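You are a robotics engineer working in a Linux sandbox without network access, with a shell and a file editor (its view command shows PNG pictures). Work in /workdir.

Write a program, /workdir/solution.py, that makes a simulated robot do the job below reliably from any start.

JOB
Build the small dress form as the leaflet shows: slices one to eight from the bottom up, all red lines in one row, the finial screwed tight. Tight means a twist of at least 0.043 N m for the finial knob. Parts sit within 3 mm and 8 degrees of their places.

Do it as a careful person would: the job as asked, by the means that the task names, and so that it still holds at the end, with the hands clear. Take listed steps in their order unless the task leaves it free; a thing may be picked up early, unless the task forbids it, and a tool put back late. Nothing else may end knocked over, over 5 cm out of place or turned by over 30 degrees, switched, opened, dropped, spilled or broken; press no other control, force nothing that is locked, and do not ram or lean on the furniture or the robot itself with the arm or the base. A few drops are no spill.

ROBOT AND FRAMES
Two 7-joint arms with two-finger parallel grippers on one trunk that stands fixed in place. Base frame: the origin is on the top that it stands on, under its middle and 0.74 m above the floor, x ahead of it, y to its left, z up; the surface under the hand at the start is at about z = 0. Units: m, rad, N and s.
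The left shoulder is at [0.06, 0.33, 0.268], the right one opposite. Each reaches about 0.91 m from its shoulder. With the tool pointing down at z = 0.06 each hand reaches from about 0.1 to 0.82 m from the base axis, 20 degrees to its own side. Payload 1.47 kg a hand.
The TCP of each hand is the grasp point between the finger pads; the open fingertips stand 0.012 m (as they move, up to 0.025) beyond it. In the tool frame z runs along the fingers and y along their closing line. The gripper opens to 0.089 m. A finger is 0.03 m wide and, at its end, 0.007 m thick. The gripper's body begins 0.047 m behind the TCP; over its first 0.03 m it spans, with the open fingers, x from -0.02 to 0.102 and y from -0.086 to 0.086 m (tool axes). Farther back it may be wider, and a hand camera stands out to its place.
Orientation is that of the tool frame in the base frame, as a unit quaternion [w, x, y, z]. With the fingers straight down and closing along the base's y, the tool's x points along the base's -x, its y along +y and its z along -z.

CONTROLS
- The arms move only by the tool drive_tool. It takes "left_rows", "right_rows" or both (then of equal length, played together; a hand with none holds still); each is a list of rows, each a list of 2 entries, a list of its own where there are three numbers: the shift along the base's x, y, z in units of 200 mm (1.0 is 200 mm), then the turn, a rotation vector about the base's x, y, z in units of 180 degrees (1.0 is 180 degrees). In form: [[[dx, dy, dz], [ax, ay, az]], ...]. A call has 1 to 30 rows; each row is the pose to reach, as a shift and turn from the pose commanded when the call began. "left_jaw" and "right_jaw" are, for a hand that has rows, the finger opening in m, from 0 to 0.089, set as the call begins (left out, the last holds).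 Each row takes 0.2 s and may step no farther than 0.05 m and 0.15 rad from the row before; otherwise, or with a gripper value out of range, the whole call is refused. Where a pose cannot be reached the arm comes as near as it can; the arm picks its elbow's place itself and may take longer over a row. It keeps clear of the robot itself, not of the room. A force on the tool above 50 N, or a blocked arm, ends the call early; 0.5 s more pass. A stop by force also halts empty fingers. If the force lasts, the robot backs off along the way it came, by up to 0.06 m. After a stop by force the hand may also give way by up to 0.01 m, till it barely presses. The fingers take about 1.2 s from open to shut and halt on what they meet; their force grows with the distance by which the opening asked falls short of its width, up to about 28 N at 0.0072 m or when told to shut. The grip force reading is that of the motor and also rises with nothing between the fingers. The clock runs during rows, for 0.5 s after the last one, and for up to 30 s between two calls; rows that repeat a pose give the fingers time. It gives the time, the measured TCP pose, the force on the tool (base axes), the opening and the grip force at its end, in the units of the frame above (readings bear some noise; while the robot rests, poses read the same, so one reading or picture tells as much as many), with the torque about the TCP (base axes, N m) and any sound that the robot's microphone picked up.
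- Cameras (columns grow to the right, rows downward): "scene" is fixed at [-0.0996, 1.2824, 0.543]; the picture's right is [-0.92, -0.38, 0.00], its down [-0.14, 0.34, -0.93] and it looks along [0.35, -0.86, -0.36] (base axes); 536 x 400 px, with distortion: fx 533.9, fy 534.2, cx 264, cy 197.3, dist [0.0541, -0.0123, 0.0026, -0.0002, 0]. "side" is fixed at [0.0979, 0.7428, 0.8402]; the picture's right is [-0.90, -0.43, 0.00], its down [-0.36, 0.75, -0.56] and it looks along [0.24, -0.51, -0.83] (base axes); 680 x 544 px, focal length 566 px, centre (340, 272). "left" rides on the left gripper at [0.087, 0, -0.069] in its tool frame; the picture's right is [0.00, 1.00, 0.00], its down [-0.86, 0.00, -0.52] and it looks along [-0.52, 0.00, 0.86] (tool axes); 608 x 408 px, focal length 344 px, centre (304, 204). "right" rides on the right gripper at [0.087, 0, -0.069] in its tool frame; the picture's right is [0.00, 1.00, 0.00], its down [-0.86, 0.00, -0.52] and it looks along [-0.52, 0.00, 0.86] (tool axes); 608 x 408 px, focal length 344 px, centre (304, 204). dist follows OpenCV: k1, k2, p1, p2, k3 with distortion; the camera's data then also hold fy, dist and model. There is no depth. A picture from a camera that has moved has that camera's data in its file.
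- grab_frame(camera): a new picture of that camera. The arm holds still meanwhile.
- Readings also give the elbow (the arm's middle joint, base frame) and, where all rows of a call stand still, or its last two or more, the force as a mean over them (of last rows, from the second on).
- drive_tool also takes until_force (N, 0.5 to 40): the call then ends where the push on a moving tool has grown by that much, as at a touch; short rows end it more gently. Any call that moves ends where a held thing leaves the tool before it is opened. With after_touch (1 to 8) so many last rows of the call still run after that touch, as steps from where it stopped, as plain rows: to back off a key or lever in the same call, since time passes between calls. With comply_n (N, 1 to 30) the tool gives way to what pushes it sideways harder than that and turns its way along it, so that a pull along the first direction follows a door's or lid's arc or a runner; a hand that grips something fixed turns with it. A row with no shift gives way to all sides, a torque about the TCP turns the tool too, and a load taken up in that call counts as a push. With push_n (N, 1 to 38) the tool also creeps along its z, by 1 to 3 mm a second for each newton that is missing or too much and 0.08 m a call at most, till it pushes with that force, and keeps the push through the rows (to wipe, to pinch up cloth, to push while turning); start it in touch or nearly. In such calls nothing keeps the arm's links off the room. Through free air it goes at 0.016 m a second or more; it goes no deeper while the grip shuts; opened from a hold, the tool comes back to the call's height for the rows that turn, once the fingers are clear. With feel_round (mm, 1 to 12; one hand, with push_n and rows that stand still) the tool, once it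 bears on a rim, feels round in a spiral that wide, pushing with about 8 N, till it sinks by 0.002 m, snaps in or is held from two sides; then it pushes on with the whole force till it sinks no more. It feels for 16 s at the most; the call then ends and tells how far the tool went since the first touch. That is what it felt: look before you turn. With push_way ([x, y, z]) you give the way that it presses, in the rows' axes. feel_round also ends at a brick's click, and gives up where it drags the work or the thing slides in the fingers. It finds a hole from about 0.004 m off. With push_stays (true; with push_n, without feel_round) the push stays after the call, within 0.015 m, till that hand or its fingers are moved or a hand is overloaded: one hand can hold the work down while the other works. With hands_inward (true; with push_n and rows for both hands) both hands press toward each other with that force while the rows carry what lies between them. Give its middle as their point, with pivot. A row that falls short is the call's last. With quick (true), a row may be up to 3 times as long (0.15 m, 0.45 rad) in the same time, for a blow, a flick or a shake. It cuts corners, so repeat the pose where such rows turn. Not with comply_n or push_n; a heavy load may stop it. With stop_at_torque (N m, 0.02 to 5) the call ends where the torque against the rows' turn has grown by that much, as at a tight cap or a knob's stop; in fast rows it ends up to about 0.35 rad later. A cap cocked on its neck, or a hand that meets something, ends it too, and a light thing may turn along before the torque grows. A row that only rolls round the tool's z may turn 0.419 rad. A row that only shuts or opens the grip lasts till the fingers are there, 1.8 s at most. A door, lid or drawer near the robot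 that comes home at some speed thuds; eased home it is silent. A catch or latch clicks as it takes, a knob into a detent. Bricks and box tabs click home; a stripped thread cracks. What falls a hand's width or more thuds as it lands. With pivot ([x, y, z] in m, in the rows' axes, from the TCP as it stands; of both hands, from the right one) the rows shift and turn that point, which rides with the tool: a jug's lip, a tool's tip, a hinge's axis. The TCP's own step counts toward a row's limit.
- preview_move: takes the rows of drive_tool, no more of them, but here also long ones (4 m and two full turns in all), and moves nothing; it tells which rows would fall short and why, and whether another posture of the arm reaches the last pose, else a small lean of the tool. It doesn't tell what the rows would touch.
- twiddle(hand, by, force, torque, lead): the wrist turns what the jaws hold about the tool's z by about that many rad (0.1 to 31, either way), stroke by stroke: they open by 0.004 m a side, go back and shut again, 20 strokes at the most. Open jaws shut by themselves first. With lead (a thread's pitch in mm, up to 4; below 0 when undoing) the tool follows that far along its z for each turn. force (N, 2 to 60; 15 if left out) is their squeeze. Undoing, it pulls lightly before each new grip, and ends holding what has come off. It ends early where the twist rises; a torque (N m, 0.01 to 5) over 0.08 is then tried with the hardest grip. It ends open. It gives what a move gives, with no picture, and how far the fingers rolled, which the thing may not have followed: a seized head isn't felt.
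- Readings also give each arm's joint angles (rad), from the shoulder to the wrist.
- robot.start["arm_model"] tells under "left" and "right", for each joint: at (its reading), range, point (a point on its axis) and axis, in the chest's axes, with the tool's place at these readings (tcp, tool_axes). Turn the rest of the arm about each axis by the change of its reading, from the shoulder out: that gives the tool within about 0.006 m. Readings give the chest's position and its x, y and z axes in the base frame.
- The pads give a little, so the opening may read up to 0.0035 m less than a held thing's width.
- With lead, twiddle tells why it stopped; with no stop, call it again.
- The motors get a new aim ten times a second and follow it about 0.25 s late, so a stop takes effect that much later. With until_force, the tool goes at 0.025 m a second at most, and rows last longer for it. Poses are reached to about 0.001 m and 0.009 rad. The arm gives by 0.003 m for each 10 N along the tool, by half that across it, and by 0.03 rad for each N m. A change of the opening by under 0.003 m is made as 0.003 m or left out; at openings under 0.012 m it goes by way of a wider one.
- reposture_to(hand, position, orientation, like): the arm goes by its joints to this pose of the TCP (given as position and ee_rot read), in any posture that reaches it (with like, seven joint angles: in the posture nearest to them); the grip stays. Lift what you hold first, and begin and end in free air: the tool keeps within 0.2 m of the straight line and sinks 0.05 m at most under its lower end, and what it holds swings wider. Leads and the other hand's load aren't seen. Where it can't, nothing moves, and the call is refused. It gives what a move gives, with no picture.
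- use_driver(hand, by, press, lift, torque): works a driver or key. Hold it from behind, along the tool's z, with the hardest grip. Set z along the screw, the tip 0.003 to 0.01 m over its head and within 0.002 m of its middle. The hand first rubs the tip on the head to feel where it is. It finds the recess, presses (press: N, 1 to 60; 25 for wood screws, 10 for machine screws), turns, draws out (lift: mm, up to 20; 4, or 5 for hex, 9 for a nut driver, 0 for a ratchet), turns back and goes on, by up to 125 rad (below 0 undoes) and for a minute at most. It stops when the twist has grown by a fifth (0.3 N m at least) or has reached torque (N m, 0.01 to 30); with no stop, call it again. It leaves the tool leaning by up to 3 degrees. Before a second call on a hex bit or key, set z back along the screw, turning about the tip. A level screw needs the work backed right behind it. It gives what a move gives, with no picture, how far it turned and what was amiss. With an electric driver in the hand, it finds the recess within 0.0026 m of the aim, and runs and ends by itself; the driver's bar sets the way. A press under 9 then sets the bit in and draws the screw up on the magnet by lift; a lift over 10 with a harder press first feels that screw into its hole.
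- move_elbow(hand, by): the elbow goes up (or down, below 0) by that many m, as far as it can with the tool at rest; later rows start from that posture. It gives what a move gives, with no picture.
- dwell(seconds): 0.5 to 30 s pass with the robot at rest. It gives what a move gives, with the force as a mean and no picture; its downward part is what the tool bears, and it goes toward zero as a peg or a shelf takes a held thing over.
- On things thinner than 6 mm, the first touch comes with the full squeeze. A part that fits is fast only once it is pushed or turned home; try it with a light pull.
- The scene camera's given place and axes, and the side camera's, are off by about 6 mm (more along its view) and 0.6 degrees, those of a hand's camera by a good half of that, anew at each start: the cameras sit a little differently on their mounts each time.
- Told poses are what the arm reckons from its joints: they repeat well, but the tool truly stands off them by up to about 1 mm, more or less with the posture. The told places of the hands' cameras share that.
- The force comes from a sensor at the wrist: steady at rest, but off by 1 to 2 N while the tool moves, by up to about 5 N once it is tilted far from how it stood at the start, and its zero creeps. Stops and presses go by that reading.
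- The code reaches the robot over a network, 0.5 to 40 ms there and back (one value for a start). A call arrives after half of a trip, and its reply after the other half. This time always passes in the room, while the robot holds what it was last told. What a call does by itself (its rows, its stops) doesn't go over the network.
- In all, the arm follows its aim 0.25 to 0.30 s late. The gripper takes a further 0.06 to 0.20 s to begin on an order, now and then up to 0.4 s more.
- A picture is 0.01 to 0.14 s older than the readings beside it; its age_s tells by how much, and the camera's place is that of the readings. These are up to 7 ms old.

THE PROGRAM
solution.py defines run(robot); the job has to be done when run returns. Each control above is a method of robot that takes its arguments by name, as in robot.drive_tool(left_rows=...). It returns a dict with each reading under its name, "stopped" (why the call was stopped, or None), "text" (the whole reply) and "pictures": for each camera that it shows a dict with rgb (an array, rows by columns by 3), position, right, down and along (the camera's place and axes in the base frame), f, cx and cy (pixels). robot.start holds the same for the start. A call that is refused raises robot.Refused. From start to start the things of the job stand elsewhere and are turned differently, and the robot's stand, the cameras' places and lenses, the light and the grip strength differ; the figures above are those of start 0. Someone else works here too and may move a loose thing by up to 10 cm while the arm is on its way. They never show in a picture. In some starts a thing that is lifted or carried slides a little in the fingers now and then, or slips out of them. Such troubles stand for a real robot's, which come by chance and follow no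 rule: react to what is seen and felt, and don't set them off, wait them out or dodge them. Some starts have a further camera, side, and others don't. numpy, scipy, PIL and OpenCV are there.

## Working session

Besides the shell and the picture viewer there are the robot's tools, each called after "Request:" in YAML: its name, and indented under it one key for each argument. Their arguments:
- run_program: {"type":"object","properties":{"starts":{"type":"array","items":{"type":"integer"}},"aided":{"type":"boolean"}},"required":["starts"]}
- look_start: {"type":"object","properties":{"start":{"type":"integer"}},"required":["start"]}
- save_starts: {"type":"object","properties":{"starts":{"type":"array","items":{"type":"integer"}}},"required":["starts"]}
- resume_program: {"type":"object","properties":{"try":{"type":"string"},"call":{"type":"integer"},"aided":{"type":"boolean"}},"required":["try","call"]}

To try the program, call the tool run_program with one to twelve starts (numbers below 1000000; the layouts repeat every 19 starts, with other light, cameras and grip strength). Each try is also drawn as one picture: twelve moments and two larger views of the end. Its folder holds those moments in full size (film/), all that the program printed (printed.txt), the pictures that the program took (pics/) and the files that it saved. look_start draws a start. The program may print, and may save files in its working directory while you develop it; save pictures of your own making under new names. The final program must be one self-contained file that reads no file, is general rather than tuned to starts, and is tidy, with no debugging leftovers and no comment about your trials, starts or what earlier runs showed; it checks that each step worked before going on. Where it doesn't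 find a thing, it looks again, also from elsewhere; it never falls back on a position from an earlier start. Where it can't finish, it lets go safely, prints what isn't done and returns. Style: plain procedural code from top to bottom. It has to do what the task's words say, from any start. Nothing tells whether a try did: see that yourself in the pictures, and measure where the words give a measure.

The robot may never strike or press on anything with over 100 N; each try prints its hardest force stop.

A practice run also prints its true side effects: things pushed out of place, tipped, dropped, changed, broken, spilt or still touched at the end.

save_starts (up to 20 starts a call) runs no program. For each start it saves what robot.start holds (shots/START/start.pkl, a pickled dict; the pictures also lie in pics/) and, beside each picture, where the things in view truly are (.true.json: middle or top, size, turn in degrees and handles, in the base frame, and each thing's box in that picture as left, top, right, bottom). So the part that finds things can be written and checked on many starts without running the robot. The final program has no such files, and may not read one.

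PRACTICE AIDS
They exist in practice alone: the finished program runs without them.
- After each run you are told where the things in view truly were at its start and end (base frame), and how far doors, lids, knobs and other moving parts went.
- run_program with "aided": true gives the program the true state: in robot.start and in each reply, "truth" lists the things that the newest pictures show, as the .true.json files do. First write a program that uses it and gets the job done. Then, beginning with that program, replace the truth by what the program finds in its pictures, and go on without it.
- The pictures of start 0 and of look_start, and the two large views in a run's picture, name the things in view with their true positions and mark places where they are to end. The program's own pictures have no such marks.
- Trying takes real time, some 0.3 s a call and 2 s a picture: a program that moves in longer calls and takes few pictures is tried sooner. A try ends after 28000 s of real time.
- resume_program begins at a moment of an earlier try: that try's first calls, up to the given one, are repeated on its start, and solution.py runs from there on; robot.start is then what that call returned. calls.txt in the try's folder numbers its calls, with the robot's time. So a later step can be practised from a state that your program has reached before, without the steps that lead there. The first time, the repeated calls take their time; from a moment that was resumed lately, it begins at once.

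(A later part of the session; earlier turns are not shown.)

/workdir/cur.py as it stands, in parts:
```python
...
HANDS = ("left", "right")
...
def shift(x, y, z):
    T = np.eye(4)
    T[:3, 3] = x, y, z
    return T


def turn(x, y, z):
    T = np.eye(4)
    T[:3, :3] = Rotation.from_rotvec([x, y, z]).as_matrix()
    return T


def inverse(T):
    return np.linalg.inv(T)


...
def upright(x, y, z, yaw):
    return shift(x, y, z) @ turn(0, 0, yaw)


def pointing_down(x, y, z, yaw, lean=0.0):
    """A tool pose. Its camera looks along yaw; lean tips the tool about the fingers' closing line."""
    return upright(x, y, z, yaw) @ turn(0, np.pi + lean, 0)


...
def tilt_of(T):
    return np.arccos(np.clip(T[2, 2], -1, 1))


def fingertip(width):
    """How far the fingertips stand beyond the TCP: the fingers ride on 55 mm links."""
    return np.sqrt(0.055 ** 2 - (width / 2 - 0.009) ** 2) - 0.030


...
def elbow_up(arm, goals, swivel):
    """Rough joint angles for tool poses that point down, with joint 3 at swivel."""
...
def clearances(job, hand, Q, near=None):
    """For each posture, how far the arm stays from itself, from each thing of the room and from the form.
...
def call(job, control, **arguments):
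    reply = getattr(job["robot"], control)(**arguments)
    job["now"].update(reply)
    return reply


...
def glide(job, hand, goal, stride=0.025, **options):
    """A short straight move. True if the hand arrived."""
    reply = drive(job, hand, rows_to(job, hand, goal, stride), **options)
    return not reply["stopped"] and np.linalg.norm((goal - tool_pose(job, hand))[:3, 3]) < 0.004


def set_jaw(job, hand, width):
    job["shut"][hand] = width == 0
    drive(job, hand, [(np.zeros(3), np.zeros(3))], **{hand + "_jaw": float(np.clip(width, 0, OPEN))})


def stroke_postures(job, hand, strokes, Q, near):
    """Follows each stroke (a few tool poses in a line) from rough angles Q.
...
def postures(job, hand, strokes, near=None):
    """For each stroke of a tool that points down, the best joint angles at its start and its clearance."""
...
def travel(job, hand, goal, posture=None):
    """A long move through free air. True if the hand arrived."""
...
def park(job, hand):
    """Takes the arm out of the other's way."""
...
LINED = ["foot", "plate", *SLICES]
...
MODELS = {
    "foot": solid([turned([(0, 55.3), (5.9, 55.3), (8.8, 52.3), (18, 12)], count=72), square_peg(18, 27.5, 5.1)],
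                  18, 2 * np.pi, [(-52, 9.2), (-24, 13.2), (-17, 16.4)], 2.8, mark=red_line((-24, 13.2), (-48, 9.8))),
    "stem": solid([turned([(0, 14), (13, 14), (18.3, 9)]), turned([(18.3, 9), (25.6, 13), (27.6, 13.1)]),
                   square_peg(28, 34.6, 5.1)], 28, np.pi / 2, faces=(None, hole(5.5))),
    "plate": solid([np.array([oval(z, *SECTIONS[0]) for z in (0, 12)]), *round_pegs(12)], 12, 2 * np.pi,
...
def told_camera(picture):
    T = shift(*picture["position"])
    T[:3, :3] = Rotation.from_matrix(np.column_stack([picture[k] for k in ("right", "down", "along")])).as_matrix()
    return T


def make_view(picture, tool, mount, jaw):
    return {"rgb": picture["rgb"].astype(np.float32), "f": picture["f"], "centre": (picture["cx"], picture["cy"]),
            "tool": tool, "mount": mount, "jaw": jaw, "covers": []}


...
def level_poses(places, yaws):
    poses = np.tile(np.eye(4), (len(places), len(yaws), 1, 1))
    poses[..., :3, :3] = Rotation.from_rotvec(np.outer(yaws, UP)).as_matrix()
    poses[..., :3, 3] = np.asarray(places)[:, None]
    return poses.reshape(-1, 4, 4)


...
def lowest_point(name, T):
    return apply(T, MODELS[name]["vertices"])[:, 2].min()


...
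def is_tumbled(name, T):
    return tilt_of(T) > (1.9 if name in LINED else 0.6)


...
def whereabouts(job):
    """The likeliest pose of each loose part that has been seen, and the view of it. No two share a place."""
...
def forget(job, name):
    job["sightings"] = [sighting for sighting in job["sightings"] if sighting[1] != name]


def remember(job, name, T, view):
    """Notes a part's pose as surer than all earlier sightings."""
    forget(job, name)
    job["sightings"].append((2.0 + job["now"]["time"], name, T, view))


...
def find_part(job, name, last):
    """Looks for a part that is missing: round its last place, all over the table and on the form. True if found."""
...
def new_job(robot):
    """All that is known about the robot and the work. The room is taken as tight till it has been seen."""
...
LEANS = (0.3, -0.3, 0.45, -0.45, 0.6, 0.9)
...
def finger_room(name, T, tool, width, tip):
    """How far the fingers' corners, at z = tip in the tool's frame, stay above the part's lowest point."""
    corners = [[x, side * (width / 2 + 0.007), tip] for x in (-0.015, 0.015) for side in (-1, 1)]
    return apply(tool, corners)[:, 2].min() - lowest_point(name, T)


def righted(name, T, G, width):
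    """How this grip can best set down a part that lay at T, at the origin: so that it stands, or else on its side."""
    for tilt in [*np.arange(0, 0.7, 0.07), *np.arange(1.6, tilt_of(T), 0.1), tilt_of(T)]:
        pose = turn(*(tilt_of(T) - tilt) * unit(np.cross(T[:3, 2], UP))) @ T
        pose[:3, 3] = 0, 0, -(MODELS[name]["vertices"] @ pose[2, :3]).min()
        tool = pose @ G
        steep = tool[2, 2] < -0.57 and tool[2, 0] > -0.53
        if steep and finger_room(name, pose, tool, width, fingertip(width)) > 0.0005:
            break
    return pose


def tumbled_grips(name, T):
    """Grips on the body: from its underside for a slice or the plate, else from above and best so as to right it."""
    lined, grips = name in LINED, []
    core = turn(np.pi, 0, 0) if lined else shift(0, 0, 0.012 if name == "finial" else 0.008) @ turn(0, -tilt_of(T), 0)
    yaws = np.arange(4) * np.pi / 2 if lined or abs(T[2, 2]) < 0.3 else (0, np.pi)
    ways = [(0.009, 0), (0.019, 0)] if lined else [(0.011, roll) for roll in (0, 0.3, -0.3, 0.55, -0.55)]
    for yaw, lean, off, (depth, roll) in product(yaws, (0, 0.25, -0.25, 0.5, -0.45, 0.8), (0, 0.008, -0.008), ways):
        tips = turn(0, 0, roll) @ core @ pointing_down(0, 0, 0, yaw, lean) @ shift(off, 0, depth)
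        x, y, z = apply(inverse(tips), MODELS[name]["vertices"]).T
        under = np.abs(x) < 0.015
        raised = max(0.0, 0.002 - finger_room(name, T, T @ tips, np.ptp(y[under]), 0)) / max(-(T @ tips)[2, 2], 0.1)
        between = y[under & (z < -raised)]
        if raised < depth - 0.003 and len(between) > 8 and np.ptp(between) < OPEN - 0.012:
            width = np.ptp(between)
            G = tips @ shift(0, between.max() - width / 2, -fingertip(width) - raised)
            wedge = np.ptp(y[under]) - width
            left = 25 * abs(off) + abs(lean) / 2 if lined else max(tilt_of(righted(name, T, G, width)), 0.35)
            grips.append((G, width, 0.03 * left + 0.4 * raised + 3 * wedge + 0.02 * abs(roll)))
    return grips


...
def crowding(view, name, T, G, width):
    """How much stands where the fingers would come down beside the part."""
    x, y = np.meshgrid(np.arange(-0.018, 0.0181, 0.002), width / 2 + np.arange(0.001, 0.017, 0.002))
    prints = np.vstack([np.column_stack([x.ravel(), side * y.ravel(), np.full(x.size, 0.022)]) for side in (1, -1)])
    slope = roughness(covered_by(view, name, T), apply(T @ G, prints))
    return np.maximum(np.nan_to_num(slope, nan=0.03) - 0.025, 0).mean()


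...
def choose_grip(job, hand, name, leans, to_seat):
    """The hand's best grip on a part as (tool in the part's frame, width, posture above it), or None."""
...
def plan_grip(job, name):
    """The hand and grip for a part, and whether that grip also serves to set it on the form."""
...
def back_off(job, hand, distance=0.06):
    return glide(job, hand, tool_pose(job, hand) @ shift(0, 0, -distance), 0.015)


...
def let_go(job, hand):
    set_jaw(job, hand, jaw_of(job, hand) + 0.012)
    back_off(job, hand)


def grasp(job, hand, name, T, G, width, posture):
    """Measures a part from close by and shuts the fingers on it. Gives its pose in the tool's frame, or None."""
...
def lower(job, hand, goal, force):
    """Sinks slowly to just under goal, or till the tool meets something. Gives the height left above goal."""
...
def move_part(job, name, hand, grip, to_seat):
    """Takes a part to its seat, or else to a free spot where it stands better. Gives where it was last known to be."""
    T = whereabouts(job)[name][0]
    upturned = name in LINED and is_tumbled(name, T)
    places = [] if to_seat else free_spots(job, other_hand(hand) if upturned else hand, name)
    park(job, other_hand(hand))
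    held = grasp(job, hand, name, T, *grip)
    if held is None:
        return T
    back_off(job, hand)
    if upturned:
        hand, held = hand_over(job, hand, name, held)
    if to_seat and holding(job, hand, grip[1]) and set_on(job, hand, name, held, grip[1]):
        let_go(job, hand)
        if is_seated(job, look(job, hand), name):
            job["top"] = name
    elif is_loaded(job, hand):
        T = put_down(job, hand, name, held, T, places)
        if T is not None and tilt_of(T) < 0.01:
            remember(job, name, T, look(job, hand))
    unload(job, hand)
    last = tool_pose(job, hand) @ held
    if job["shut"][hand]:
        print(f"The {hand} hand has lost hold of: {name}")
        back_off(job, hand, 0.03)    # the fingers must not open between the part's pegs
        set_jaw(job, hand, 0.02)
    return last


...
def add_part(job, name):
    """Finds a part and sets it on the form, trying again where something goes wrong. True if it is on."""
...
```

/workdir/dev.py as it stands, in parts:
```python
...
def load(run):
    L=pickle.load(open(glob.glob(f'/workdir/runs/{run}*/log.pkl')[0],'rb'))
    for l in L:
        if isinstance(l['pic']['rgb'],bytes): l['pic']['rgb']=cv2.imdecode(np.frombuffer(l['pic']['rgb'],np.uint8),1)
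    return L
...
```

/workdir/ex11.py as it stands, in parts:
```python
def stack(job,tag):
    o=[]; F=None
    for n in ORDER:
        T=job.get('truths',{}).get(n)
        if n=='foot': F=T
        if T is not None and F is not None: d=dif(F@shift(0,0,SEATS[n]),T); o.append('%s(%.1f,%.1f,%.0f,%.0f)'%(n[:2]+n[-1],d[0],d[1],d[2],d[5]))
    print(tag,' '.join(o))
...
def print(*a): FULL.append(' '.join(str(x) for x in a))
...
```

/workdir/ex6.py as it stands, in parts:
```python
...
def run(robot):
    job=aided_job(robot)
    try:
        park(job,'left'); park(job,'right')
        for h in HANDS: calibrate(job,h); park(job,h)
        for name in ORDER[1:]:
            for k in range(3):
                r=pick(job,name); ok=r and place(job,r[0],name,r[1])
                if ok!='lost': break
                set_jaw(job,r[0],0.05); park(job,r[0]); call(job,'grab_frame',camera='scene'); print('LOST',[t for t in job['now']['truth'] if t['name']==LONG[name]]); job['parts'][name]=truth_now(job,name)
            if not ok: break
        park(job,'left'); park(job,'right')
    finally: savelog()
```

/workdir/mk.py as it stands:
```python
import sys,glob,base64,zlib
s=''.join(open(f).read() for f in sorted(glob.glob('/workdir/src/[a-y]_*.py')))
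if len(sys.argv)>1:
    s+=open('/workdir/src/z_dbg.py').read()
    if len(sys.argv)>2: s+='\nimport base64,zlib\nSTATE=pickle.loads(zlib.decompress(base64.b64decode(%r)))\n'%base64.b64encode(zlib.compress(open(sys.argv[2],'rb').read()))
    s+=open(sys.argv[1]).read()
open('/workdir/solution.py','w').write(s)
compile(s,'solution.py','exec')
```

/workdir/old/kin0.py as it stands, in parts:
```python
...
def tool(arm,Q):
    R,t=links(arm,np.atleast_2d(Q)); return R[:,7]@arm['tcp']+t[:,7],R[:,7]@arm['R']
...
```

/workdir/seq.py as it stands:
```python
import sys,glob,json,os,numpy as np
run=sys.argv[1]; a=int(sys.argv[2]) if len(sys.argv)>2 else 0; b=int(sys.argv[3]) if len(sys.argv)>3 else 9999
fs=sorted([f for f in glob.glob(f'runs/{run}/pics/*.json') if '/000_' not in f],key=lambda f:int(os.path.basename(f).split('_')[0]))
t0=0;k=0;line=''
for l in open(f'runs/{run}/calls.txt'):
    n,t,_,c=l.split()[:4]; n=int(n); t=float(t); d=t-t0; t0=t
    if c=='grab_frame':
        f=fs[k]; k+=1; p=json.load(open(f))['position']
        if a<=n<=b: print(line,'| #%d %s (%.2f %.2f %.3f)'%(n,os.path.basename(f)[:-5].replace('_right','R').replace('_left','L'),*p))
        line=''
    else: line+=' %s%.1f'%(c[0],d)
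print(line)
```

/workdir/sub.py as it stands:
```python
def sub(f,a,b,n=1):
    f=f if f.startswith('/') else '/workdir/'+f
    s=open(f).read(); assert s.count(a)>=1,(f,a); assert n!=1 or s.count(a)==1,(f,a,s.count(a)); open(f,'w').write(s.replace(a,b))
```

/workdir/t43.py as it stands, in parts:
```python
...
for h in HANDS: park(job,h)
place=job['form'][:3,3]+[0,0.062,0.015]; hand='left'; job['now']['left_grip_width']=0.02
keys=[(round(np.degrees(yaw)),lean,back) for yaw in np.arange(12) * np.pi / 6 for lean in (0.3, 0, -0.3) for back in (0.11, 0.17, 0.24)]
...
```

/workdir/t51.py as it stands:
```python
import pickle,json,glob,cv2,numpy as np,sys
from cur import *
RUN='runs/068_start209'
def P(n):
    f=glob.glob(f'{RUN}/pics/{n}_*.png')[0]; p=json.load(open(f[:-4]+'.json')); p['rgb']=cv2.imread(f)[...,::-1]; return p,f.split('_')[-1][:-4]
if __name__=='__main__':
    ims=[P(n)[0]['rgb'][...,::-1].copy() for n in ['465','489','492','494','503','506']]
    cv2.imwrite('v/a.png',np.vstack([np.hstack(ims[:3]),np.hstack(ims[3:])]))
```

```bash
cd /workdir && python3 - <<'E'
from sub import sub
sub('src/g_tumbled.py','''    return tilt_of(T) > (1.9 if name in LINED else 0.6)
''','''    return tilt_of(T) > (1.1 if name in LINED else 0.6)


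def is_upturned(name, T):
    return name in LINED and tilt_of(T) > 2.35
''')
sub('src/k_build.py','''    upturned = name in LINED and is_tumbled(name, T)
''','''    upturned = is_upturned(name, T)
''')
sub('src/j_grasp.py','''    for tilt in [*np.arange(0, 0.7, 0.07), *np.arange(1.6, tilt_of(T), 0.1), tilt_of(T)]:
''','''    tipping = np.arange(0, 1.1 if name in LINED else 0.7, 0.07)    # from these tilts it drops onto its underside
    for tilt in [*tipping, *np.arange(1.6, tilt_of(T), 0.1), tilt_of(T)]:
''')
sub('src/j_grasp.py','''        steep = tool[2, 2] < -0.57 and tool[2, 0] > -0.53
''','''        steep = tool[2, 2] < -0.57 and tool[2, 0] > -0.53 and (name not in LINED or abs(tool[2, 1]) < 0.62)
''')
sub('src/j_grasp.py','''def tumbled_grips(name, T):
    """Grips on the body: from its underside for a slice or the plate, else from above and best so as to right it."""
    lined, grips = name in LINED, []
''','''def edge_grips(name, T):
    """Grips on the two faces, short of the pegs, for a slice or the plate that stands on its edge."""
    model, grips = MODELS[name], []
    pegs = model["vertices"][model["vertices"][:, 2] > model["rise"] + 0.003]
    for lean, yaw in product((0, 0.25, -0.25, 0.5, -0.5), (np.pi / 2, -np.pi / 2)):
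        outward = upright(0, 0, model["rise"] / 2, np.arctan2(T[2, 1], T[2, 0]) + lean) @ turn(0, np.pi / 2, 0)
        tips = max(np.max(pegs @ outward[:3, 2]) + 0.002, np.max(model["body"] @ outward[:3, 2]) - 0.018)
        G = outward @ pointing_down(0, 0, tips + fingertip(model["rise"]), yaw)
        if finger_room(name, T, T @ G, model["rise"] + 0.012, fingertip(model["rise"])) > 0.002:
            grips.append((G, model["rise"], 0.015 * abs(lean)))
    return grips


def tumbled_grips(name, T):
    """Grips on the body: from its underside for a slice or the plate, else from above and best so as to right it."""
    lined, grips = name in LINED, []
    if lined and not is_upturned(name, T):
        return edge_grips(name, T)
''')
E
python3 mk.py; awk 'length>120' solution.py; cp solution.py cur.py; cat > t53.py <<'E'
from t51 import *
class R: pass
r=R(); r.start=pickle.load(open('shots/209/start.pkl','rb'))
job=new_job(r); job.update(pickle.load(open('st209.pkl','rb')))
T,vs,_=pickle.load(open('t209.pkl','rb')); name='slice 8'
np.set_printoptions(precision=3,suppress=True)
for h,side in (('left',1),('right',-1)):
    (Q,),_=postures(job,h,[[pointing_down(0.36,np.clip(0.162+side*0.42,-0.55,0.58),0.28,np.pi)]]); job['now'][h+'_joint angles']=Q
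remember(job,name,T,vs[0])
for G,w,d in tumbled_grips(name,T):
    p=righted(name,T,G,w); tools=T@G
    print(G[:3,3],(T@G)[:3,2],'righted tilt %.2f'%tilt_of(p),(p@G)[:3,2],[postures(job,h,[[tools@shift(0,0,-0.07),tools]],'table')[1][0].round(3) for h in HANDS], crowding(vs[0],name,T,G,w).round(3))
for h in HANDS:
    g=choose_grip(job,h,name,LEANS,False); print(h,None if g is None else (T@g[0])[:3])
    if g:
        pose=righted(name,T,g[0],g[1]); poses=level_poses([(0.32,0.38,0)],np.arange(12)*np.pi/6)@pose; tools=poses@g[0]
        print(postures(job,h,np.stack([shift(0,0,0.06)@tools,tools,tools@shift(0,0,-0.06)],1),'table')[1])
# other parts on edge
for name in ['plate','slice 1','slice 4','slice 7']:
    for spin in (0,0.6,np.pi/2,np.pi):
        T=turn(np.pi/2,0,0)@turn(0,0,spin); T=shift(0.3,0.35,-lowest_point(name,T))@T
        gs=tumbled_grips(name,T); print(name,spin,len(gs),[round(tilt_of(righted(name,T,G,w)),2) for G,w,_ in gs])
E
python3 t53.py
```

```text
[-0.003  0.031  0.009] [-0.075 -0.441 -0.894] righted tilt 0.91 [ 0.102  0.605 -0.79 ] [np.float64(0.023), np.float64(-1.0)] 0.027
[-0.003  0.031  0.009] [-0.075 -0.441 -0.894] righted tilt 0.91 [ 0.102  0.605 -0.79 ] [np.float64(0.023), np.float64(-1.0)] 0.027
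[-0.012  0.032  0.009] [-0.316 -0.386 -0.866] righted tilt 0.91 [-0.145  0.628 -0.765] [np.float64(0.006), np.float64(-1.0)] 0.024
[-0.012  0.032  0.009] [-0.316 -0.386 -0.866] righted tilt 0.91 [-0.145  0.628 -0.765] [np.float64(0.006), np.float64(-1.0)] 0.024
[0.004 0.031 0.009] [ 0.172 -0.469 -0.866] righted tilt 0.91 [ 0.343  0.545 -0.765] [np.float64(-1.0), np.float64(-1.0)] 0.029
[0.004 0.031 0.009] [ 0.172 -0.469 -0.866] righted tilt 0.91 [ 0.343  0.545 -0.765] [np.float64(-1.0), np.float64(-1.0)] 0.029
[-0.022  0.032  0.009] [-0.538 -0.307 -0.785] righted tilt 0.91 [-0.383  0.611 -0.693] [np.float64(-0.01), np.float64(-1.0)] 0.02
[-0.022  0.032  0.009] [-0.538 -0.307 -0.785] righted tilt 0.91 [-0.383  0.611 -0.693] [np.float64(-0.01), np.float64(-1.0)] 0.02
[0.013 0.032 0.009] [ 0.407 -0.467 -0.785] righted tilt 0.91 [ 0.563  0.451 -0.693] [np.float64(-1.0), np.float64(-1.0)] 0.029
[0.013 0.032 0.009] [ 0.407 -0.467 -0.785] righted tilt 0.91 [ 0.563  0.451 -0.693] [np.float64(-1.0), np.float64(-1.0)] 0.029
left [[ 0.986 -0.149 -0.075  0.284]
 [-0.167 -0.882 -0.441  0.248]
 [-0.     0.448 -0.894  0.045]]
[ 0.003  0.009  0.028  0.028  0.028  0.028  0.028  0.028  0.028 -1.
 -1.    -1.   ]
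right None
plate 0 10 [np.float64(0.91), np.float64(0.91), np.float64(0.91), np.float64(0.91), np.float64(0.91), np.float64(0.91), np.float64(0.91), np.float64(0.91), np.float64(0.91), np.float64(0.91)]
plate 0.6 10 [np.float64(0.91), np.float64(0.91), np.float64(0.91), np.float64(0.91), np.float64(0.91), np.float64(0.91), np.float64(0.91), np.float64(0.91), np.float64(0.91), np.float64(0.91)]
plate 1.5707963267948966 10 [np.float64(0.91), np.float64(0.91), np.float64(0.91), np.float64(0.91), np.float64(0.91), np.float64(0.91), np.float64(0.91), np.float64(0.91), np.float64(0.91), np.float64(0.91)]
plate 3.141592653589793 10 [np.float64(0.91), np.float64(0.91), np.float64(0.91), np.float64(0.91), np.float64(0.91), np.float64(0.91), np.float64(0.91), np.float64(0.91), np.float64(0.91), np.float64(0.91)]
slice 1 0 10 [np.float64(0.91), np.float64(0.91), np.float64(0.91), np.float64(0.91), np.float64(0.91), np.float64(0.91), np.float64(0.91), np.float64(0.91), np.float64(0.91), np.float64(0.91)]
slice 1 0.6 10 [np.float64(0.91), np.float64(0.91), np.float64(0.91), np.float64(0.91), np.float64(0.91), np.float64(0.91), np.float64(0.91), np.float64(0.91), np.float64(0.91), np.float64(0.91)]
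slice 1 1.5707963267948966 10 [np.float64(0.91), np.float64(0.91), np.float64(0.91), np.float64(0.91), np.float64(0.91), np.float64(0.91), np.float64(0.91), np.float64(0.91), np.float64(0.91), np.float64(0.91)]
slice 1 3.141592653589793 10 [np.float64(0.91), np.float64(0.91), np.float64(0.91), np.float64(0.91), np.float64(0.91), np.float64(0.91), np.float64(0.91), np.float64(0.91), np.float64(0.91), np.float64(0.91)]
slice 4 0 10 [np.float64(0.91), np.float64(0.91), np.float64(0.91), np.float64(0.91), np.float64(0.91), np.float64(0.91), np.float64(0.91), np.float64(0.91), np.float64(0.91), np.float64(0.91)]
slice 4 0.6 10 [np.float64(0.91), np.float64(0.91), np.float64(0.91), np.float64(0.91), np.float64(0.91), np.float64(0.91), np.float64(0.91), np.float64(0.91), np.float64(0.91), np.float64(0.91)]
slice 4 1.5707963267948966 10 [np.float64(0.91), np.float64(0.91), np.float64(0.91), np.float64(0.91), np.float64(0.91), np.float64(0.91), np.float64(0.91), np.float64(0.91), np.float64(0.91), np.float64(0.91)]
slice 4 3.141592653589793 10 [np.float64(0.91), np.float64(0.91), np.float64(0.91), np.float64(0.91), np.float64(0.91), np.float64(0.91), np.float64(0.91), np.float64(0.91), np.float64(0.91), np.float64(0.91)]
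slice 7 0 10 [np.float64(0.91), np.float64(0.91), np.float64(0.91), np.float64(0.91), np.float64(0.91), np.float64(0.91), np.float64(0.91), np.float64(0.91), np.float64(0.91), np.float64(0.91)]
slice 7 0.6 10 [np.float64(0.91), np.float64(0.91), np.float64(0.91), np.float64(0.91), np.float64(0.91), np.float64(0.91), np.float64(0.91), np.float64(0.91), np.float64(0.91), np.float64(0.91)]
slice 7 1.5707963267948966 10 [np.float64(0.91), np.float64(0.91), np.float64(0.91), np.float64(0.91), np.float64(0.91), np.float64(0.91), np.float64(0.91), np.float64(0.91), np.float64(0.91), np.float64(0.91)]
slice 7 3.141592653589793 10 [np.float64(0.91), np.float64(0.91), np.float64(0.91), np.float64(0.91), np.float64(0.91), np.float64(0.91), np.float64(0.91), np.float64(0.91), np.float64(0.91), np.float64(0.91)]
```

```bash
cd /workdir && cat > ex25.py <<'E'

def traced(fname):
    f=globals()[fname]
    def g(job,*a,**k):
        r=f(job,*a,**k); print('#%d t%.0f'%(job.get('n',0),job['now']['time']),fname,r[0] if fname=='plan_grip' else r is not None and r is not False, [(np.round(T[:3,3],3),round(tilt_of(T),2)) for n,(T,_) in whereabouts(job).items() if n=='slice 8']); return r
    globals()[fname]=g
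for n in 'examine plan_grip grasp put_down set_on hand_over'.split(): traced(n)
def run(robot):
    job={'robot':robot,'now':dict(robot.start),'chance':np.random.default_rng(0),'shut':dict.fromkeys(HANDS,False),'tried grips':[],'tried ways':[],**STATE,'sightings':[]}
    job['lens']={h:make_view(call(job,'grab_frame',camera=h)['pictures'][h],None,None,0) for h in HANDS}
    print(find_part(job,'slice 8',shift(0.32,0.2,0.2)) and add_part(job,'slice 8'))
    for h in HANDS: park(job,h)
E
python3 mk.py ex25.py st209.pkl
```

```text
(no output)
```

Request:
resume_program:
  try: "068_start209"
  call: 423

```text
start 209: the program ran to its end; ended at 1253 s after 392 calls; force stops 0; side effects: none; picture: runs/070_start209/film.png
truly, at the start (base frame, m): dress form foot middle [0.338, 0.162, 0.015], turned 110.0 degrees; turned stem middle [0.237, 0.002, 0.024], turned -93.0 degrees; oval plate middle [0.222, 0.323, 0.016], turned -90.0 degrees; thigh slice middle [0.325, -0.001, 0.019], turned -89.0 degrees; hip slice middle [0.395, 0.447, 0.019], turned -97.0 degrees; high hip slice middle [0.405, -0.129, 0.019], turned -84.0 degrees; waist slice middle [0.32, 0.321, 0.019], turned 41.0 degrees; midriff slice middle [0.301, -0.222, 0.013], turned 136.0 degrees; bust slice middle [0.216, 0.448, 0.019], turned -99.0 degrees; chest slice middle [0.404, -0.005, 0.019], turned -91.0 degrees; shoulder slice middle [0.079, 0.458, 0.013], turned -35.0 degrees; neck block middle [0.327, 0.462, 0.018], turned -56.0 degrees; finial knob middle [0.216, -0.173, 0.017], turned -119.0 degrees; dress form leaflet middle [0.581, 0.117, 0.133], turned -89.0 degrees; stem tray middle [0.32, -0.063, 0.005], turned -93.0 degrees; slice tray middle [0.307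, 0.385, 0.005], turned -90.0 degrees
truly, at the end (base frame, m): dress form foot middle [0.338, 0.162, 0.015], turned 110.0 degrees; turned stem middle [0.338, 0.162, 0.036], turned -70.0 degrees; oval plate middle [0.398, 0.211, 0.027], turned -178.0 degrees; thigh slice middle [0.398, 0.227, 0.028], turned -179.0 degrees; hip slice middle [0.397, 0.247, 0.028], turned -180.0 degrees; high hip slice middle [0.392, 0.281, 0.028], turned -179.0 degrees; waist slice middle [0.407, 0.306, 0.027], turned 173.0 degrees; midriff slice middle [0.41, 0.33, 0.027], turned 172.0 degrees; bust slice middle [0.252, 0.607, 0.019], turned 170.0 degrees; chest slice middle [0.08, 0.206, 0.015], turned 119.0 degrees; shoulder slice middle [0.034, 0.071, 0.013], turned 167.0 degrees; neck block middle [0.327, 0.462, 0.018], turned -56.0 degrees; finial knob middle [0.216, -0.173, 0.017], turned -119.0 degrees; yellow t-shirt middle [0.292, 0.707, 0.031], its own corners (two of the hem, then the upper outer ends) [[0.287, 0.786, 0.001], [0.295, 0.714, 0.001], [0.193, 0.657, 0.001], [0.368, 0.762, 0.001]], the middle of its top edge [0.269, 0.623, 0.004], 20% lying open; stem tray middle [0.32, -0.063, 0.005], turned -93.0 degrees; slice tray middle [0.307, 0.385, 0.005], turned -90.0 degrees
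2 t922 examine True [(array([0.038, 0.071, 0.025]), np.float64(2.82))]
#213 t927 plan_grip left [(array([0.038, 0.071, 0.025]), np.float64(2.82))]
   ! 224 t944 drive_tool left hand out of reach, approached as far as the arm can: row 2 (row 2: the arm would meet the robot's body; short by 0.006 m and 0.0 rad)
#226 t946 grasp False []
#243 t973 examine True [(array([0.038, 0.071, 0.026]), np.float64(2.81))]
#243 t973 plan_grip right [(array([0.038, 0.071, 0.026]), np.float64(2.81))]
   ! 255 t1006 drive_tool right hand out of reach, approached as far as the arm can: row 1 (row 1: the arm would meet the robot's body; short by 0.004 m and 0.0 rad)
#257 t1008 grasp False []
#270 t1031 examine True [(array([0.038, 0.071, 0.025]), np.float64(2.82))]
#270 t1031 plan_grip right [(array([0.038, 0.071, 0.025]), np.float64(2.82))]
   ! 282 t1056 drive_tool right hand out of reach, approached as far as the arm can: row 1 (row 1: the arm would meet the robot's body; short by 0.004 m and 0.0 rad)
#284 t1058 grasp False []
#300 t1084 examine True [(array([0.039, 0.071, 0.026]), np.float64(2.81))]
#301 t1091 plan_grip left [(array([0.039, 0.071, 0.026]), np.float64(2.81))]
   ! 312 t1107 drive_tool left hand out of reach, approached as far as the arm can: row 2 (row 2: the arm would meet the robot's body; short by 0.007 m and 0.0 rad)
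#314 t1110 grasp False []
#326 t1134 examine True [(array([0.038, 0.071, 0.025]), np.float64(2.82))]
#327 t1139 plan_grip left [(array([0.038, 0.071, 0.025]), np.float64(2.82))]
   ! 334 t1152 reposture_to the left forearm leant on something, up to 14 N|heard: thud, thud
   ! 338 t1155 drive_tool left hand out of reach, approached as far as the arm can: row 1 (row 1: the arm would meet the robot's body; short by 0.004 m and 0.0 rad)
#340 t1157 grasp False []
#352 t1181 examine True [(array([0.038, 0.07 , 0.025]), np.float64(2.82))]
#352 t1181 plan_grip right [(array([0.038, 0.07 , 0.025]), np.float64(2.82))]
   ! 364 t1205 drive_tool right hand out of reach, approached as far as the arm can: row 1 (row 1: the arm would meet the robot's body; short by 0.005 m and 0.0 rad)
#366 t1208 grasp False []
#377 t1222 examine True [(array([0.038, 0.071, 0.025]), np.float64(2.82))]
#377 t1222 plan_grip right [(array([0.038, 0.071, 0.025]), np.float64(2.82))]
   ! 389 t1247 drive_tool right hand out of reach, approached as far as the arm can: row 1 (row 1: the arm would meet the robot's body; short by 0.004 m and 0.0 rad)
#391 t1249 grasp False []
False
```

```bash
cd /workdir; cut -c1-200 runs/070_start209/printed.txt | head -40; python3 seq.py 070_start209 0 60 | cut -c1-140 | head -30
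```

```text
#9 t542 examine False []
#23 t572 examine True [(array([0.038, 0.071, 0.025]), np.float64(2.81))]
#23 t572 plan_grip right [(array([0.038, 0.071, 0.025]), np.float64(2.81))]
   ! 35 t603 drive_tool right hand out of reach, approached as far as the arm can: row 1 (row 1: the arm would meet the robot's body; short by 0.005 m and 0.0 rad)
#37 t606 grasp False []
#49 t621 examine True [(array([0.038, 0.071, 0.024]), np.float64(2.82))]
#49 t621 plan_grip right [(array([0.038, 0.071, 0.024]), np.float64(2.82))]
   ! 61 t645 drive_tool right hand out of reach, approached as far as the arm can: row 1 (row 1: the arm would meet the robot's body; short by 0.004 m and 0.0 rad)
#63 t647 grasp False []
#78 t670 examine True [(array([0.039, 0.071, 0.026]), np.float64(2.81))]
#79 t677 plan_grip left [(array([0.039, 0.071, 0.026]), np.float64(2.81))]
   ! 90 t695 drive_tool left hand out of reach, approached as far as the arm can: row 2 (row 2: the arm would meet the robot's body; short by 0.007 m and 0.0 rad)
#92 t697 grasp False []
#104 t722 examine True [(array([0.038, 0.071, 0.025]), np.float64(2.83))]
#105 t726 plan_grip left [(array([0.038, 0.071, 0.025]), np.float64(2.83))]
   ! 116 t743 drive_tool left hand out of reach, approached as far as the arm can: row 2 (row 2: the arm would meet the robot's body; short by 0.005 m and 0.0 rad)
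#118 t746 grasp False []
#130 t769 examine True [(array([0.038, 0.07 , 0.025]), np.float64(2.82))]
#130 t769 plan_grip right [(array([0.038, 0.07 , 0.025]), np.float64(2.82))]
   ! 142 t794 drive_tool right hand out of reach, approached as far as the arm can: row 1 (row 1: the arm would meet the robot's body; short by 0.005 m and 0.0 rad)
#144 t796 grasp False []
#159 t820 examine True [(array([0.038, 0.07 , 0.025]), np.float64(2.81))]
#159 t820 plan_grip right [(array([0.038, 0.07 , 0.025]), np.float64(2.81))]
   ! 171 t846 drive_tool right hand out of reach, approached as far as the arm can: row 1 (row 1: the arm would meet the robot's body; short by 0.004 m and 0.0 rad)
#173 t848 grasp False []
#185 t868 examine True [(array([0.038, 0.071, 0.025]), np.float64(2.83))]
#186 t874 plan_grip left [(array([0.038, 0.071, 0.025]), np.float64(2.83))]
   ! 197 t893 drive_tool left hand out of reach, approached as far as the arm can: row 1 (row 1: the arm would meet the robot's body; short by 0.004 m and 0.0 rad)
#199 t896 grasp False []
#212 t922 examine True [(array([0.038, 0.071, 0.025]), np.float64(2.82))]
#213 t927 plan_grip left [(array([0.038, 0.071, 0.025]), np.float64(2.82))]
   ! 224 t944 drive_tool left hand out of reach, approached as far as the arm can: row 2 (row 2: the arm would meet the robot's body; short by 0.006 m and 0.0 rad)
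#226 t946 grasp False []
#243 t973 examine True [(array([0.038, 0.071, 0.026]), np.float64(2.81))]
#243 t973 plan_grip right [(array([0.038, 0.071, 0.026]), np.float64(2.81))]
   ! 255 t1006 drive_tool right hand out of reach, approached as far as the arm can: row 1 (row 1: the arm would meet the robot's body; short by 0.004 m and 0.0 rad)
#257 t1008 grasp False []
#270 t1031 examine True [(array([0.038, 0.071, 0.025]), np.float64(2.82))]
#270 t1031 plan_grip right [(array([0.038, 0.071, 0.025]), np.float64(2.82))]
   ! 282 t1056 drive_tool right hand out of reach, approached as far as the arm can: row 1 (row 1: the arm would meet the robot's body; short by 0.004 m and 0.0 rad)
 d1.8 d1.7 r2.2 r1.9 r1.4 | #6 470L (0.42 0.19 0.391)
 r3.4 r2.8 | #9 471R (0.45 -0.26 0.350)
 r1.9 | #11 474L (0.35 0.16 0.384)
 r1.8 | #13 476L (0.44 0.22 0.344)
 r1.7 | #15 478L (0.34 0.28 0.344)
 r1.7 | #17 481L (0.23 0.13 0.281)
 r1.8 | #19 486R (0.03 0.07 0.214)
 r1.7 | #21 490R (-0.02 0.17 0.174)
 r1.7 | #23 493R (0.17 0.07 0.233)
 r4.6 r3.3 | #26 498L (0.34 -0.04 0.299)
 r1.7 | #28 503R (0.14 0.04 0.170)
 r1.6 | #30 505R (0.10 0.05 0.154)
 r1.8 | #32 511R (0.04 0.05 0.293)
 r1.7 | #34 515R (0.03 0.07 0.208)
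 r1.9 | #36 519R (0.15 0.14 0.227)
 r1.9 | #38 521R (0.18 -0.01 0.203)
 r2.2 r1.1 | #41 525L (0.36 -0.06 0.286)
 r1.6 r2.1 | #44 530R (0.14 0.05 0.171)
 r1.7 | #46 532R (0.10 0.06 0.154)
 r2.4 | #48 538R (0.02 0.18 0.286)
 r2.2 | #50 543R (0.03 0.07 0.211)
 r1.8 r1.6 | #53 547R (-0.02 0.17 0.172)
 r3.1 | #55 551R (0.15 0.14 0.229)
 r3.1 | #57 554R (0.35 0.05 0.309)
 r2.3 | #59 561L (0.14 0.04 0.169)Traceback (most recent call last):
  File "/workdir/seq.py", line 8, in <module>
    f=fs[k]; k+=1; p=json.load(open(f))['position']
      ~~^^^
IndexError: list index out of range
```

View /workdir/runs/070_start209/film.png

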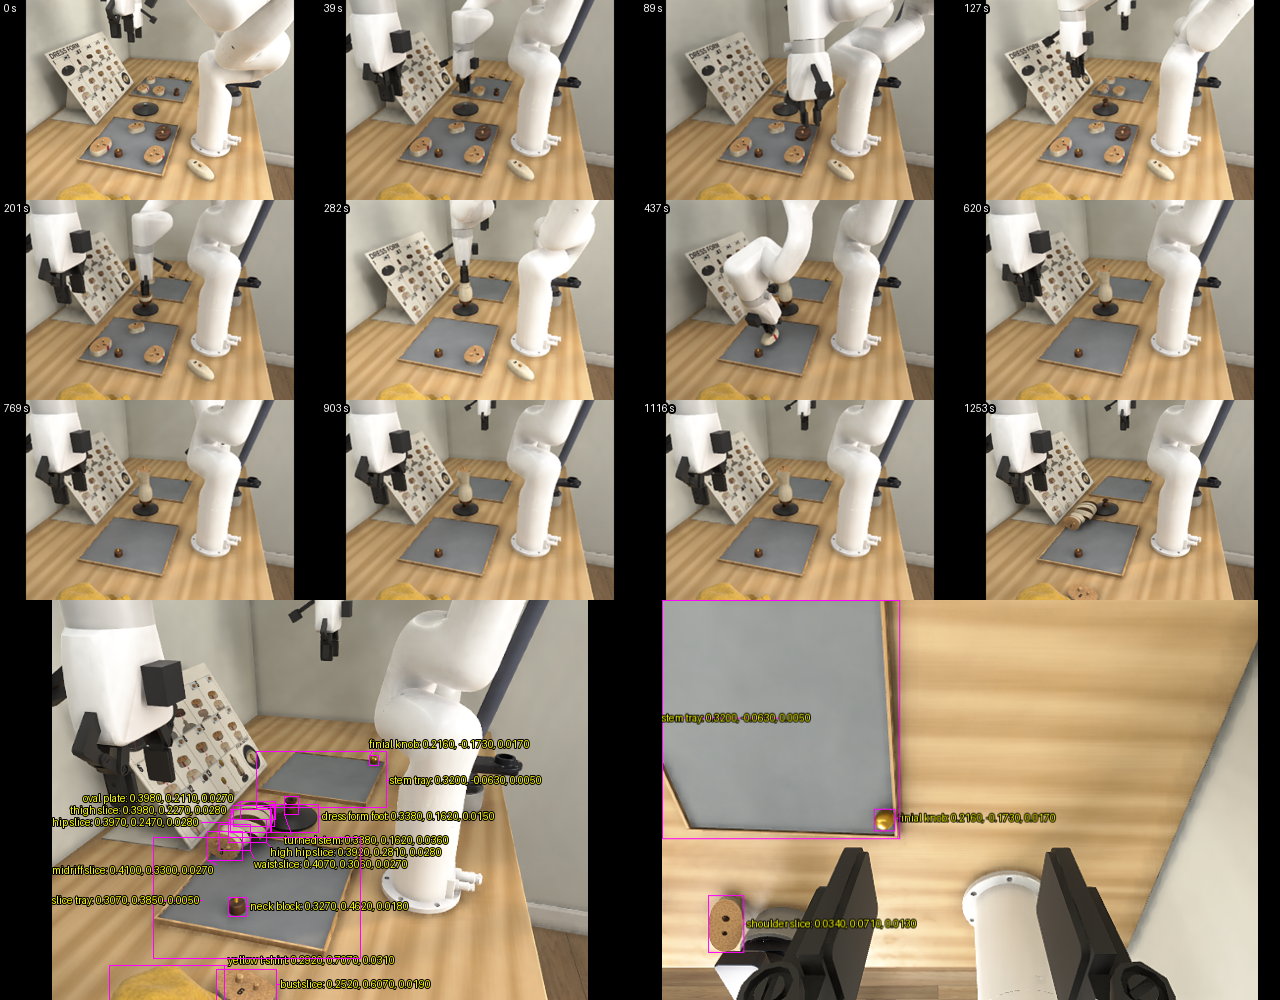

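```bash
cd /workdir && cat > ex26.py <<'E'

def traced(fname):
    f=globals()[fname]
    def g(job,*a,**k):
        r=f(job,*a,**k); print('#%d t%.0f'%(job.get('n',0),job['now']['time']),fname,r[0] if fname=='plan_grip' else r is not None and r is not False, [(np.round(T[:3,3],3),round(tilt_of(T),2)) for n,(T,_) in whereabouts(job).items() if n==NAME]); return r
    globals()[fname]=g
for n in 'examine plan_grip grasp put_down'.split(): traced(n)
NAME='slice 1'
def truth(job,hand):
    r=call(job,'grab_frame',camera=hand)
    print('   truth',[(t['centre'],t['tilt']) for t in r.get('truth',[]) if 'thigh' in t['name']])
def run(robot):
    job=new_job(robot); job.update({k:STATE[k] for k in ('room','form','mount')}); hand='right'; name=NAME
    for h in HANDS: set_jaw(job,h,0.02)
    park(job,'left')
    T=upright(0.325,-0.001,0.006,np.radians(-89))
    opts=[(pointing_down(-0.00065,0,0.0192+0.005*np.sin(0.5),yaw,-0.5)@shift(-0.01,0,-fingertip(0.0316))) for yaw in (np.pi/2,-np.pi/2)]
    Q,gaps=postures(job,hand,[[T@G@shift(0,0,-0.07),T@G] for G in opts],'table'); k=gaps.argmax(); G=opts[k]; print(gaps)
    held=grasp(job,hand,name,T,G,0.0316,Q[k]); back_off(job,hand)
    best=None
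    for s in (1,-1):
        P=turn(s*1.5,0,0); P[2,3]=-lowest_point(name,P)
        poses=level_poses([(0.315,-0.01,0.006)],np.arange(12)*np.pi/6)@P; tools=poses@inverse(held)
        Q,gaps=postures(job,hand,np.stack([shift(0,0,0.06)@tools,tools,tools@shift(0,0,-0.05)],1),'table'); print(np.round(gaps,3))
        if best is None or gaps.max()>best[0]: best=(gaps.max(),tools[gaps.argmax()],Q[gaps.argmax()])
    _,tool,Q=best
    print(travel(job,hand,shift(0,0,0.06)@tool,Q)); glide(job,hand,shift(0,0,0.012)@tool,0.012,until_force=6); lower(job,hand,tool,3); let_go(job,hand); truth(job,hand)
    last=shift(0.315,-0.01,0)
    for _ in range(3):
        if name not in whereabouts(job) and not find_part(job,name,last): break
        if not is_tumbled(name,whereabouts(job)[name][0]): break
        hand,grip,to_seat=plan_grip(job,name)
        if hand is None: forget(job,name); continue
        last=move_part(job,name,hand,grip,False); truth(job,hand)
E
python3 mk.py ex26.py st209.pkl; cat > t54.py <<'E'
from t51 import *
import t51; t51.RUN='runs/070_start209'
class R: pass
r=R(); r.start=pickle.load(open('shots/209/start.pkl','rb'))
job=new_job(r); job.update(pickle.load(open('st209.pkl','rb')))
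np.set_printoptions(precision=3,suppress=True,linewidth=150)
import os
L=[l.split() for l in open('runs/070_start209/calls.txt')]
print([(l[0],l[1],l[3][:4]) for l in L if 1128<float(l[1])<1158])
fs=sorted(glob.glob('runs/070_start209/pics/*.json'),key=lambda f:int(os.path.basename(f).split('_')[0]))
(Q,),_=postures(job,'right',[[pointing_down(0.36,0.162-0.42,0.28,np.pi)]]); job['now']['right_joint angles']=Q
for f in fs[-22:-12]:
    p=json.load(open(f)); h=f.split('_')[-1][:-5]; tool=told_camera(p)@inverse(job['told mount'][h])
    print(os.path.basename(f),tool[:3,3],tool[:3,2])
    if h=='left' and tool[2,3]<0.13:
        for sw in (0,0.45,-0.45,0.9,-0.9,1.3,-1.3):
            Q,gap=stroke_postures(job,h,tool[None,None],elbow_up(job['arm'][h],tool[None],sw),'table')
            if gap[0]>-0.01: print('     ',sw,Q[0],clearances(job,h,Q,'table')[0][-3:],clearances(job,h,Q)[0][-1:])
E
python3 t54.py
```

```text
[('745', '1128.5', 'repo'), ('746', '1128.5', 'grab'), ('747', '1132.2', 'repo'), ('748', '1134.2', 'repo'), ('749', '1134.2', 'grab'), ('750', '1138.7', 'repo'), ('751', '1141.7', 'repo'), ('752', '1141.7', 'grab'), ('753', '1143.8', 'repo'), ('754', '1144.5', 'driv'), ('755', '1146.7', 'repo'), ('756', '1149.7', 'repo'), ('757', '1151.9', 'repo'), ('758', '1151.9', 'grab'), ('759', '1154.1', 'driv'), ('760', '1154.1', 'grab'), ('761', '1154.9', 'driv'), ('762', '1155.6', 'driv'), ('763', '1157.0', 'driv')]
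785_right.json [0.289 0.011 0.234] [-0.101 -0.012 -0.995]
791_left.json [0.113 0.051 0.061] [-0.875  0.226 -0.429]
      0.45 [ 0.455  0.492  0.45   2.265  0.434  1.4   -2.723] [0.132 0.045 0.056] [0.057]
      0.9 [-0.002  0.696  0.9    2.284  0.175  1.308 -2.474] [0.149 0.045 0.037] [0.038]
793_left.json [0.078 0.061 0.044] [-0.876  0.215 -0.431]
      0.9 [ 0.019  0.688  0.9    2.394  0.211  1.185 -2.501] [0.177 0.015 0.04 ] [0.034]
802_right.json [0.071 0.08  0.201] [-0.03  -0.009 -1.   ]
806_right.json [0.08  0.097 0.116] [-0.257 -0.151 -0.955]
809_right.json [0.067 0.07  0.185] [-0.295  0.002 -0.956]
812_right.json [ 0.247 -0.081  0.242] [ 0.024 -0.    -1.   ]
818_left.json [0.113 0.056 0.062] [-0.883  0.169 -0.438]
      0.9 [-0.04   0.645  0.9    2.336  0.227  1.27  -2.562] [0.161 0.047 0.025] [0.026]
820_left.json [0.077 0.062 0.044] [-0.87   0.209 -0.446]
      0.9 [ 0.021  0.663  0.9    2.411  0.227  1.169 -2.528] [0.179 0.013 0.041] [0.035]
828_right.json [0.113 0.023 0.197] [-0.117  0.002 -0.993]
```

Request:
run_program:
  starts: [209]
  aided: true

```text
start 209: the program ran to its end; ended at 41 s after 28 calls; force stops 0; side effects: none; picture: runs/071_start209/film.png
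truly, at the start (base frame, m): dress form foot middle [0.338, 0.162, 0.015], turned 110.0 degrees; turned stem middle [0.237, 0.002, 0.024], turned -93.0 degrees; oval plate middle [0.222, 0.323, 0.016], turned -90.0 degrees; thigh slice middle [0.325, -0.001, 0.019], turned -89.0 degrees; hip slice middle [0.395, 0.447, 0.019], turned -97.0 degrees; high hip slice middle [0.405, -0.129, 0.019], turned -84.0 degrees; waist slice middle [0.32, 0.321, 0.019], turned 41.0 degrees; midriff slice middle [0.301, -0.222, 0.013], turned 136.0 degrees; bust slice middle [0.216, 0.448, 0.019], turned -99.0 degrees; chest slice middle [0.404, -0.005, 0.019], turned -91.0 degrees; shoulder slice middle [0.079, 0.458, 0.013], turned -35.0 degrees; neck block middle [0.327, 0.462, 0.018], turned -56.0 degrees; finial knob middle [0.216, -0.173, 0.017], turned -119.0 degrees; dress form leaflet middle [0.581, 0.117, 0.133], turned -89.0 degrees; stem tray middle [0.32, -0.063, 0.005], turned -93.0 degrees; slice tray middle [0.307, 0.385, 0.005], turned -90.0 degrees
truly, at the end (base frame, m): dress form foot middle [0.338, 0.162, 0.015], turned 110.0 degrees; turned stem middle [0.237, 0.002, 0.024], turned -93.0 degrees; oval plate middle [0.222, 0.323, 0.016], turned -90.0 degrees; thigh slice middle [0.308, 0.005, 0.019], turned -156.0 degrees; hip slice middle [0.395, 0.447, 0.019], turned -97.0 degrees; high hip slice middle [0.405, -0.129, 0.019], turned -84.0 degrees; waist slice middle [0.32, 0.321, 0.019], turned 41.0 degrees; midriff slice middle [0.301, -0.222, 0.013], turned 136.0 degrees; bust slice middle [0.216, 0.448, 0.019], turned -99.0 degrees; chest slice middle [0.404, -0.005, 0.019], turned -91.0 degrees; shoulder slice middle [0.079, 0.458, 0.013],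 turned -35.0 degrees; neck block middle [0.327, 0.462, 0.018], turned -56.0 degrees; finial knob middle [0.216, -0.173, 0.017], turned -119.0 degrees; stem tray middle [0.32, -0.063, 0.005], turned -93.0 degrees; yellow t-shirt middle [0.291, 0.707, 0.032], its own corners (two of the hem, then the upper outer ends) [[0.287, 0.786, 0.001], [0.295, 0.714, 0.001], [0.193, 0.658, 0.001], [0.368, 0.762, 0.001]], the middle of its top edge [0.268, 0.623, 0.005], 20% lying open; dress form leaflet middle [0.581, 0.117, 0.133], turned -89.0 degrees
[0.05333562 0.04693481]
#11 t17 grasp True []
[-0.147 -0.147 -0.147 -1.    -1.    -1.    -1.    -1.    -0.147 -0.147 -0.147 -0.147]
[-0.015 -0.032  0.023 -0.031 -1.    -1.    -1.     0.029  0.002 -0.04  -1.    -1.   ]
True
   ! 16 t28 drive_tool stopped in row 13 (right hand): the force on the tool changed by as much as was asked
   truth [([0.308, 0.005, 0.019], 0)]
#28 t41 examine True [(array([0.307, 0.007, 0.006]), np.float64(0.0))]
```

```bash
cd /workdir && python3 - <<'E'
s=open('ex26.py').read()
s=s.replace("NAME='slice 1'","NAME='slice 8'").replace("'thigh'","'shoulder'").replace("hand='right'","hand='left'").replace("park(job,'left')","park(job,'right')")
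s=s.replace("upright(0.325,-0.001,0.006,np.radians(-89))","upright(0.356,0.297,0.006,np.radians(-82))").replace("0.0316","0.008").replace("-0.00065","0").replace("-0.5)@","-0.55)@")
s=s.replace("s*1.5,","s*1.8,").replace("(0.315,-0.01,0.006)","(0.35,0.29,0.012)").replace("shift(0.315,-0.01,0)","shift(0.35,0.29,0)").replace("lower(job,hand,tool,3);","glide(job,hand,tool,0.003,until_force=3);")
open('ex27.py','w').write(s)
E
python3 mk.py ex27.py runs/065_start189/st_neckblock.pkl
```

```text
(no output)
```

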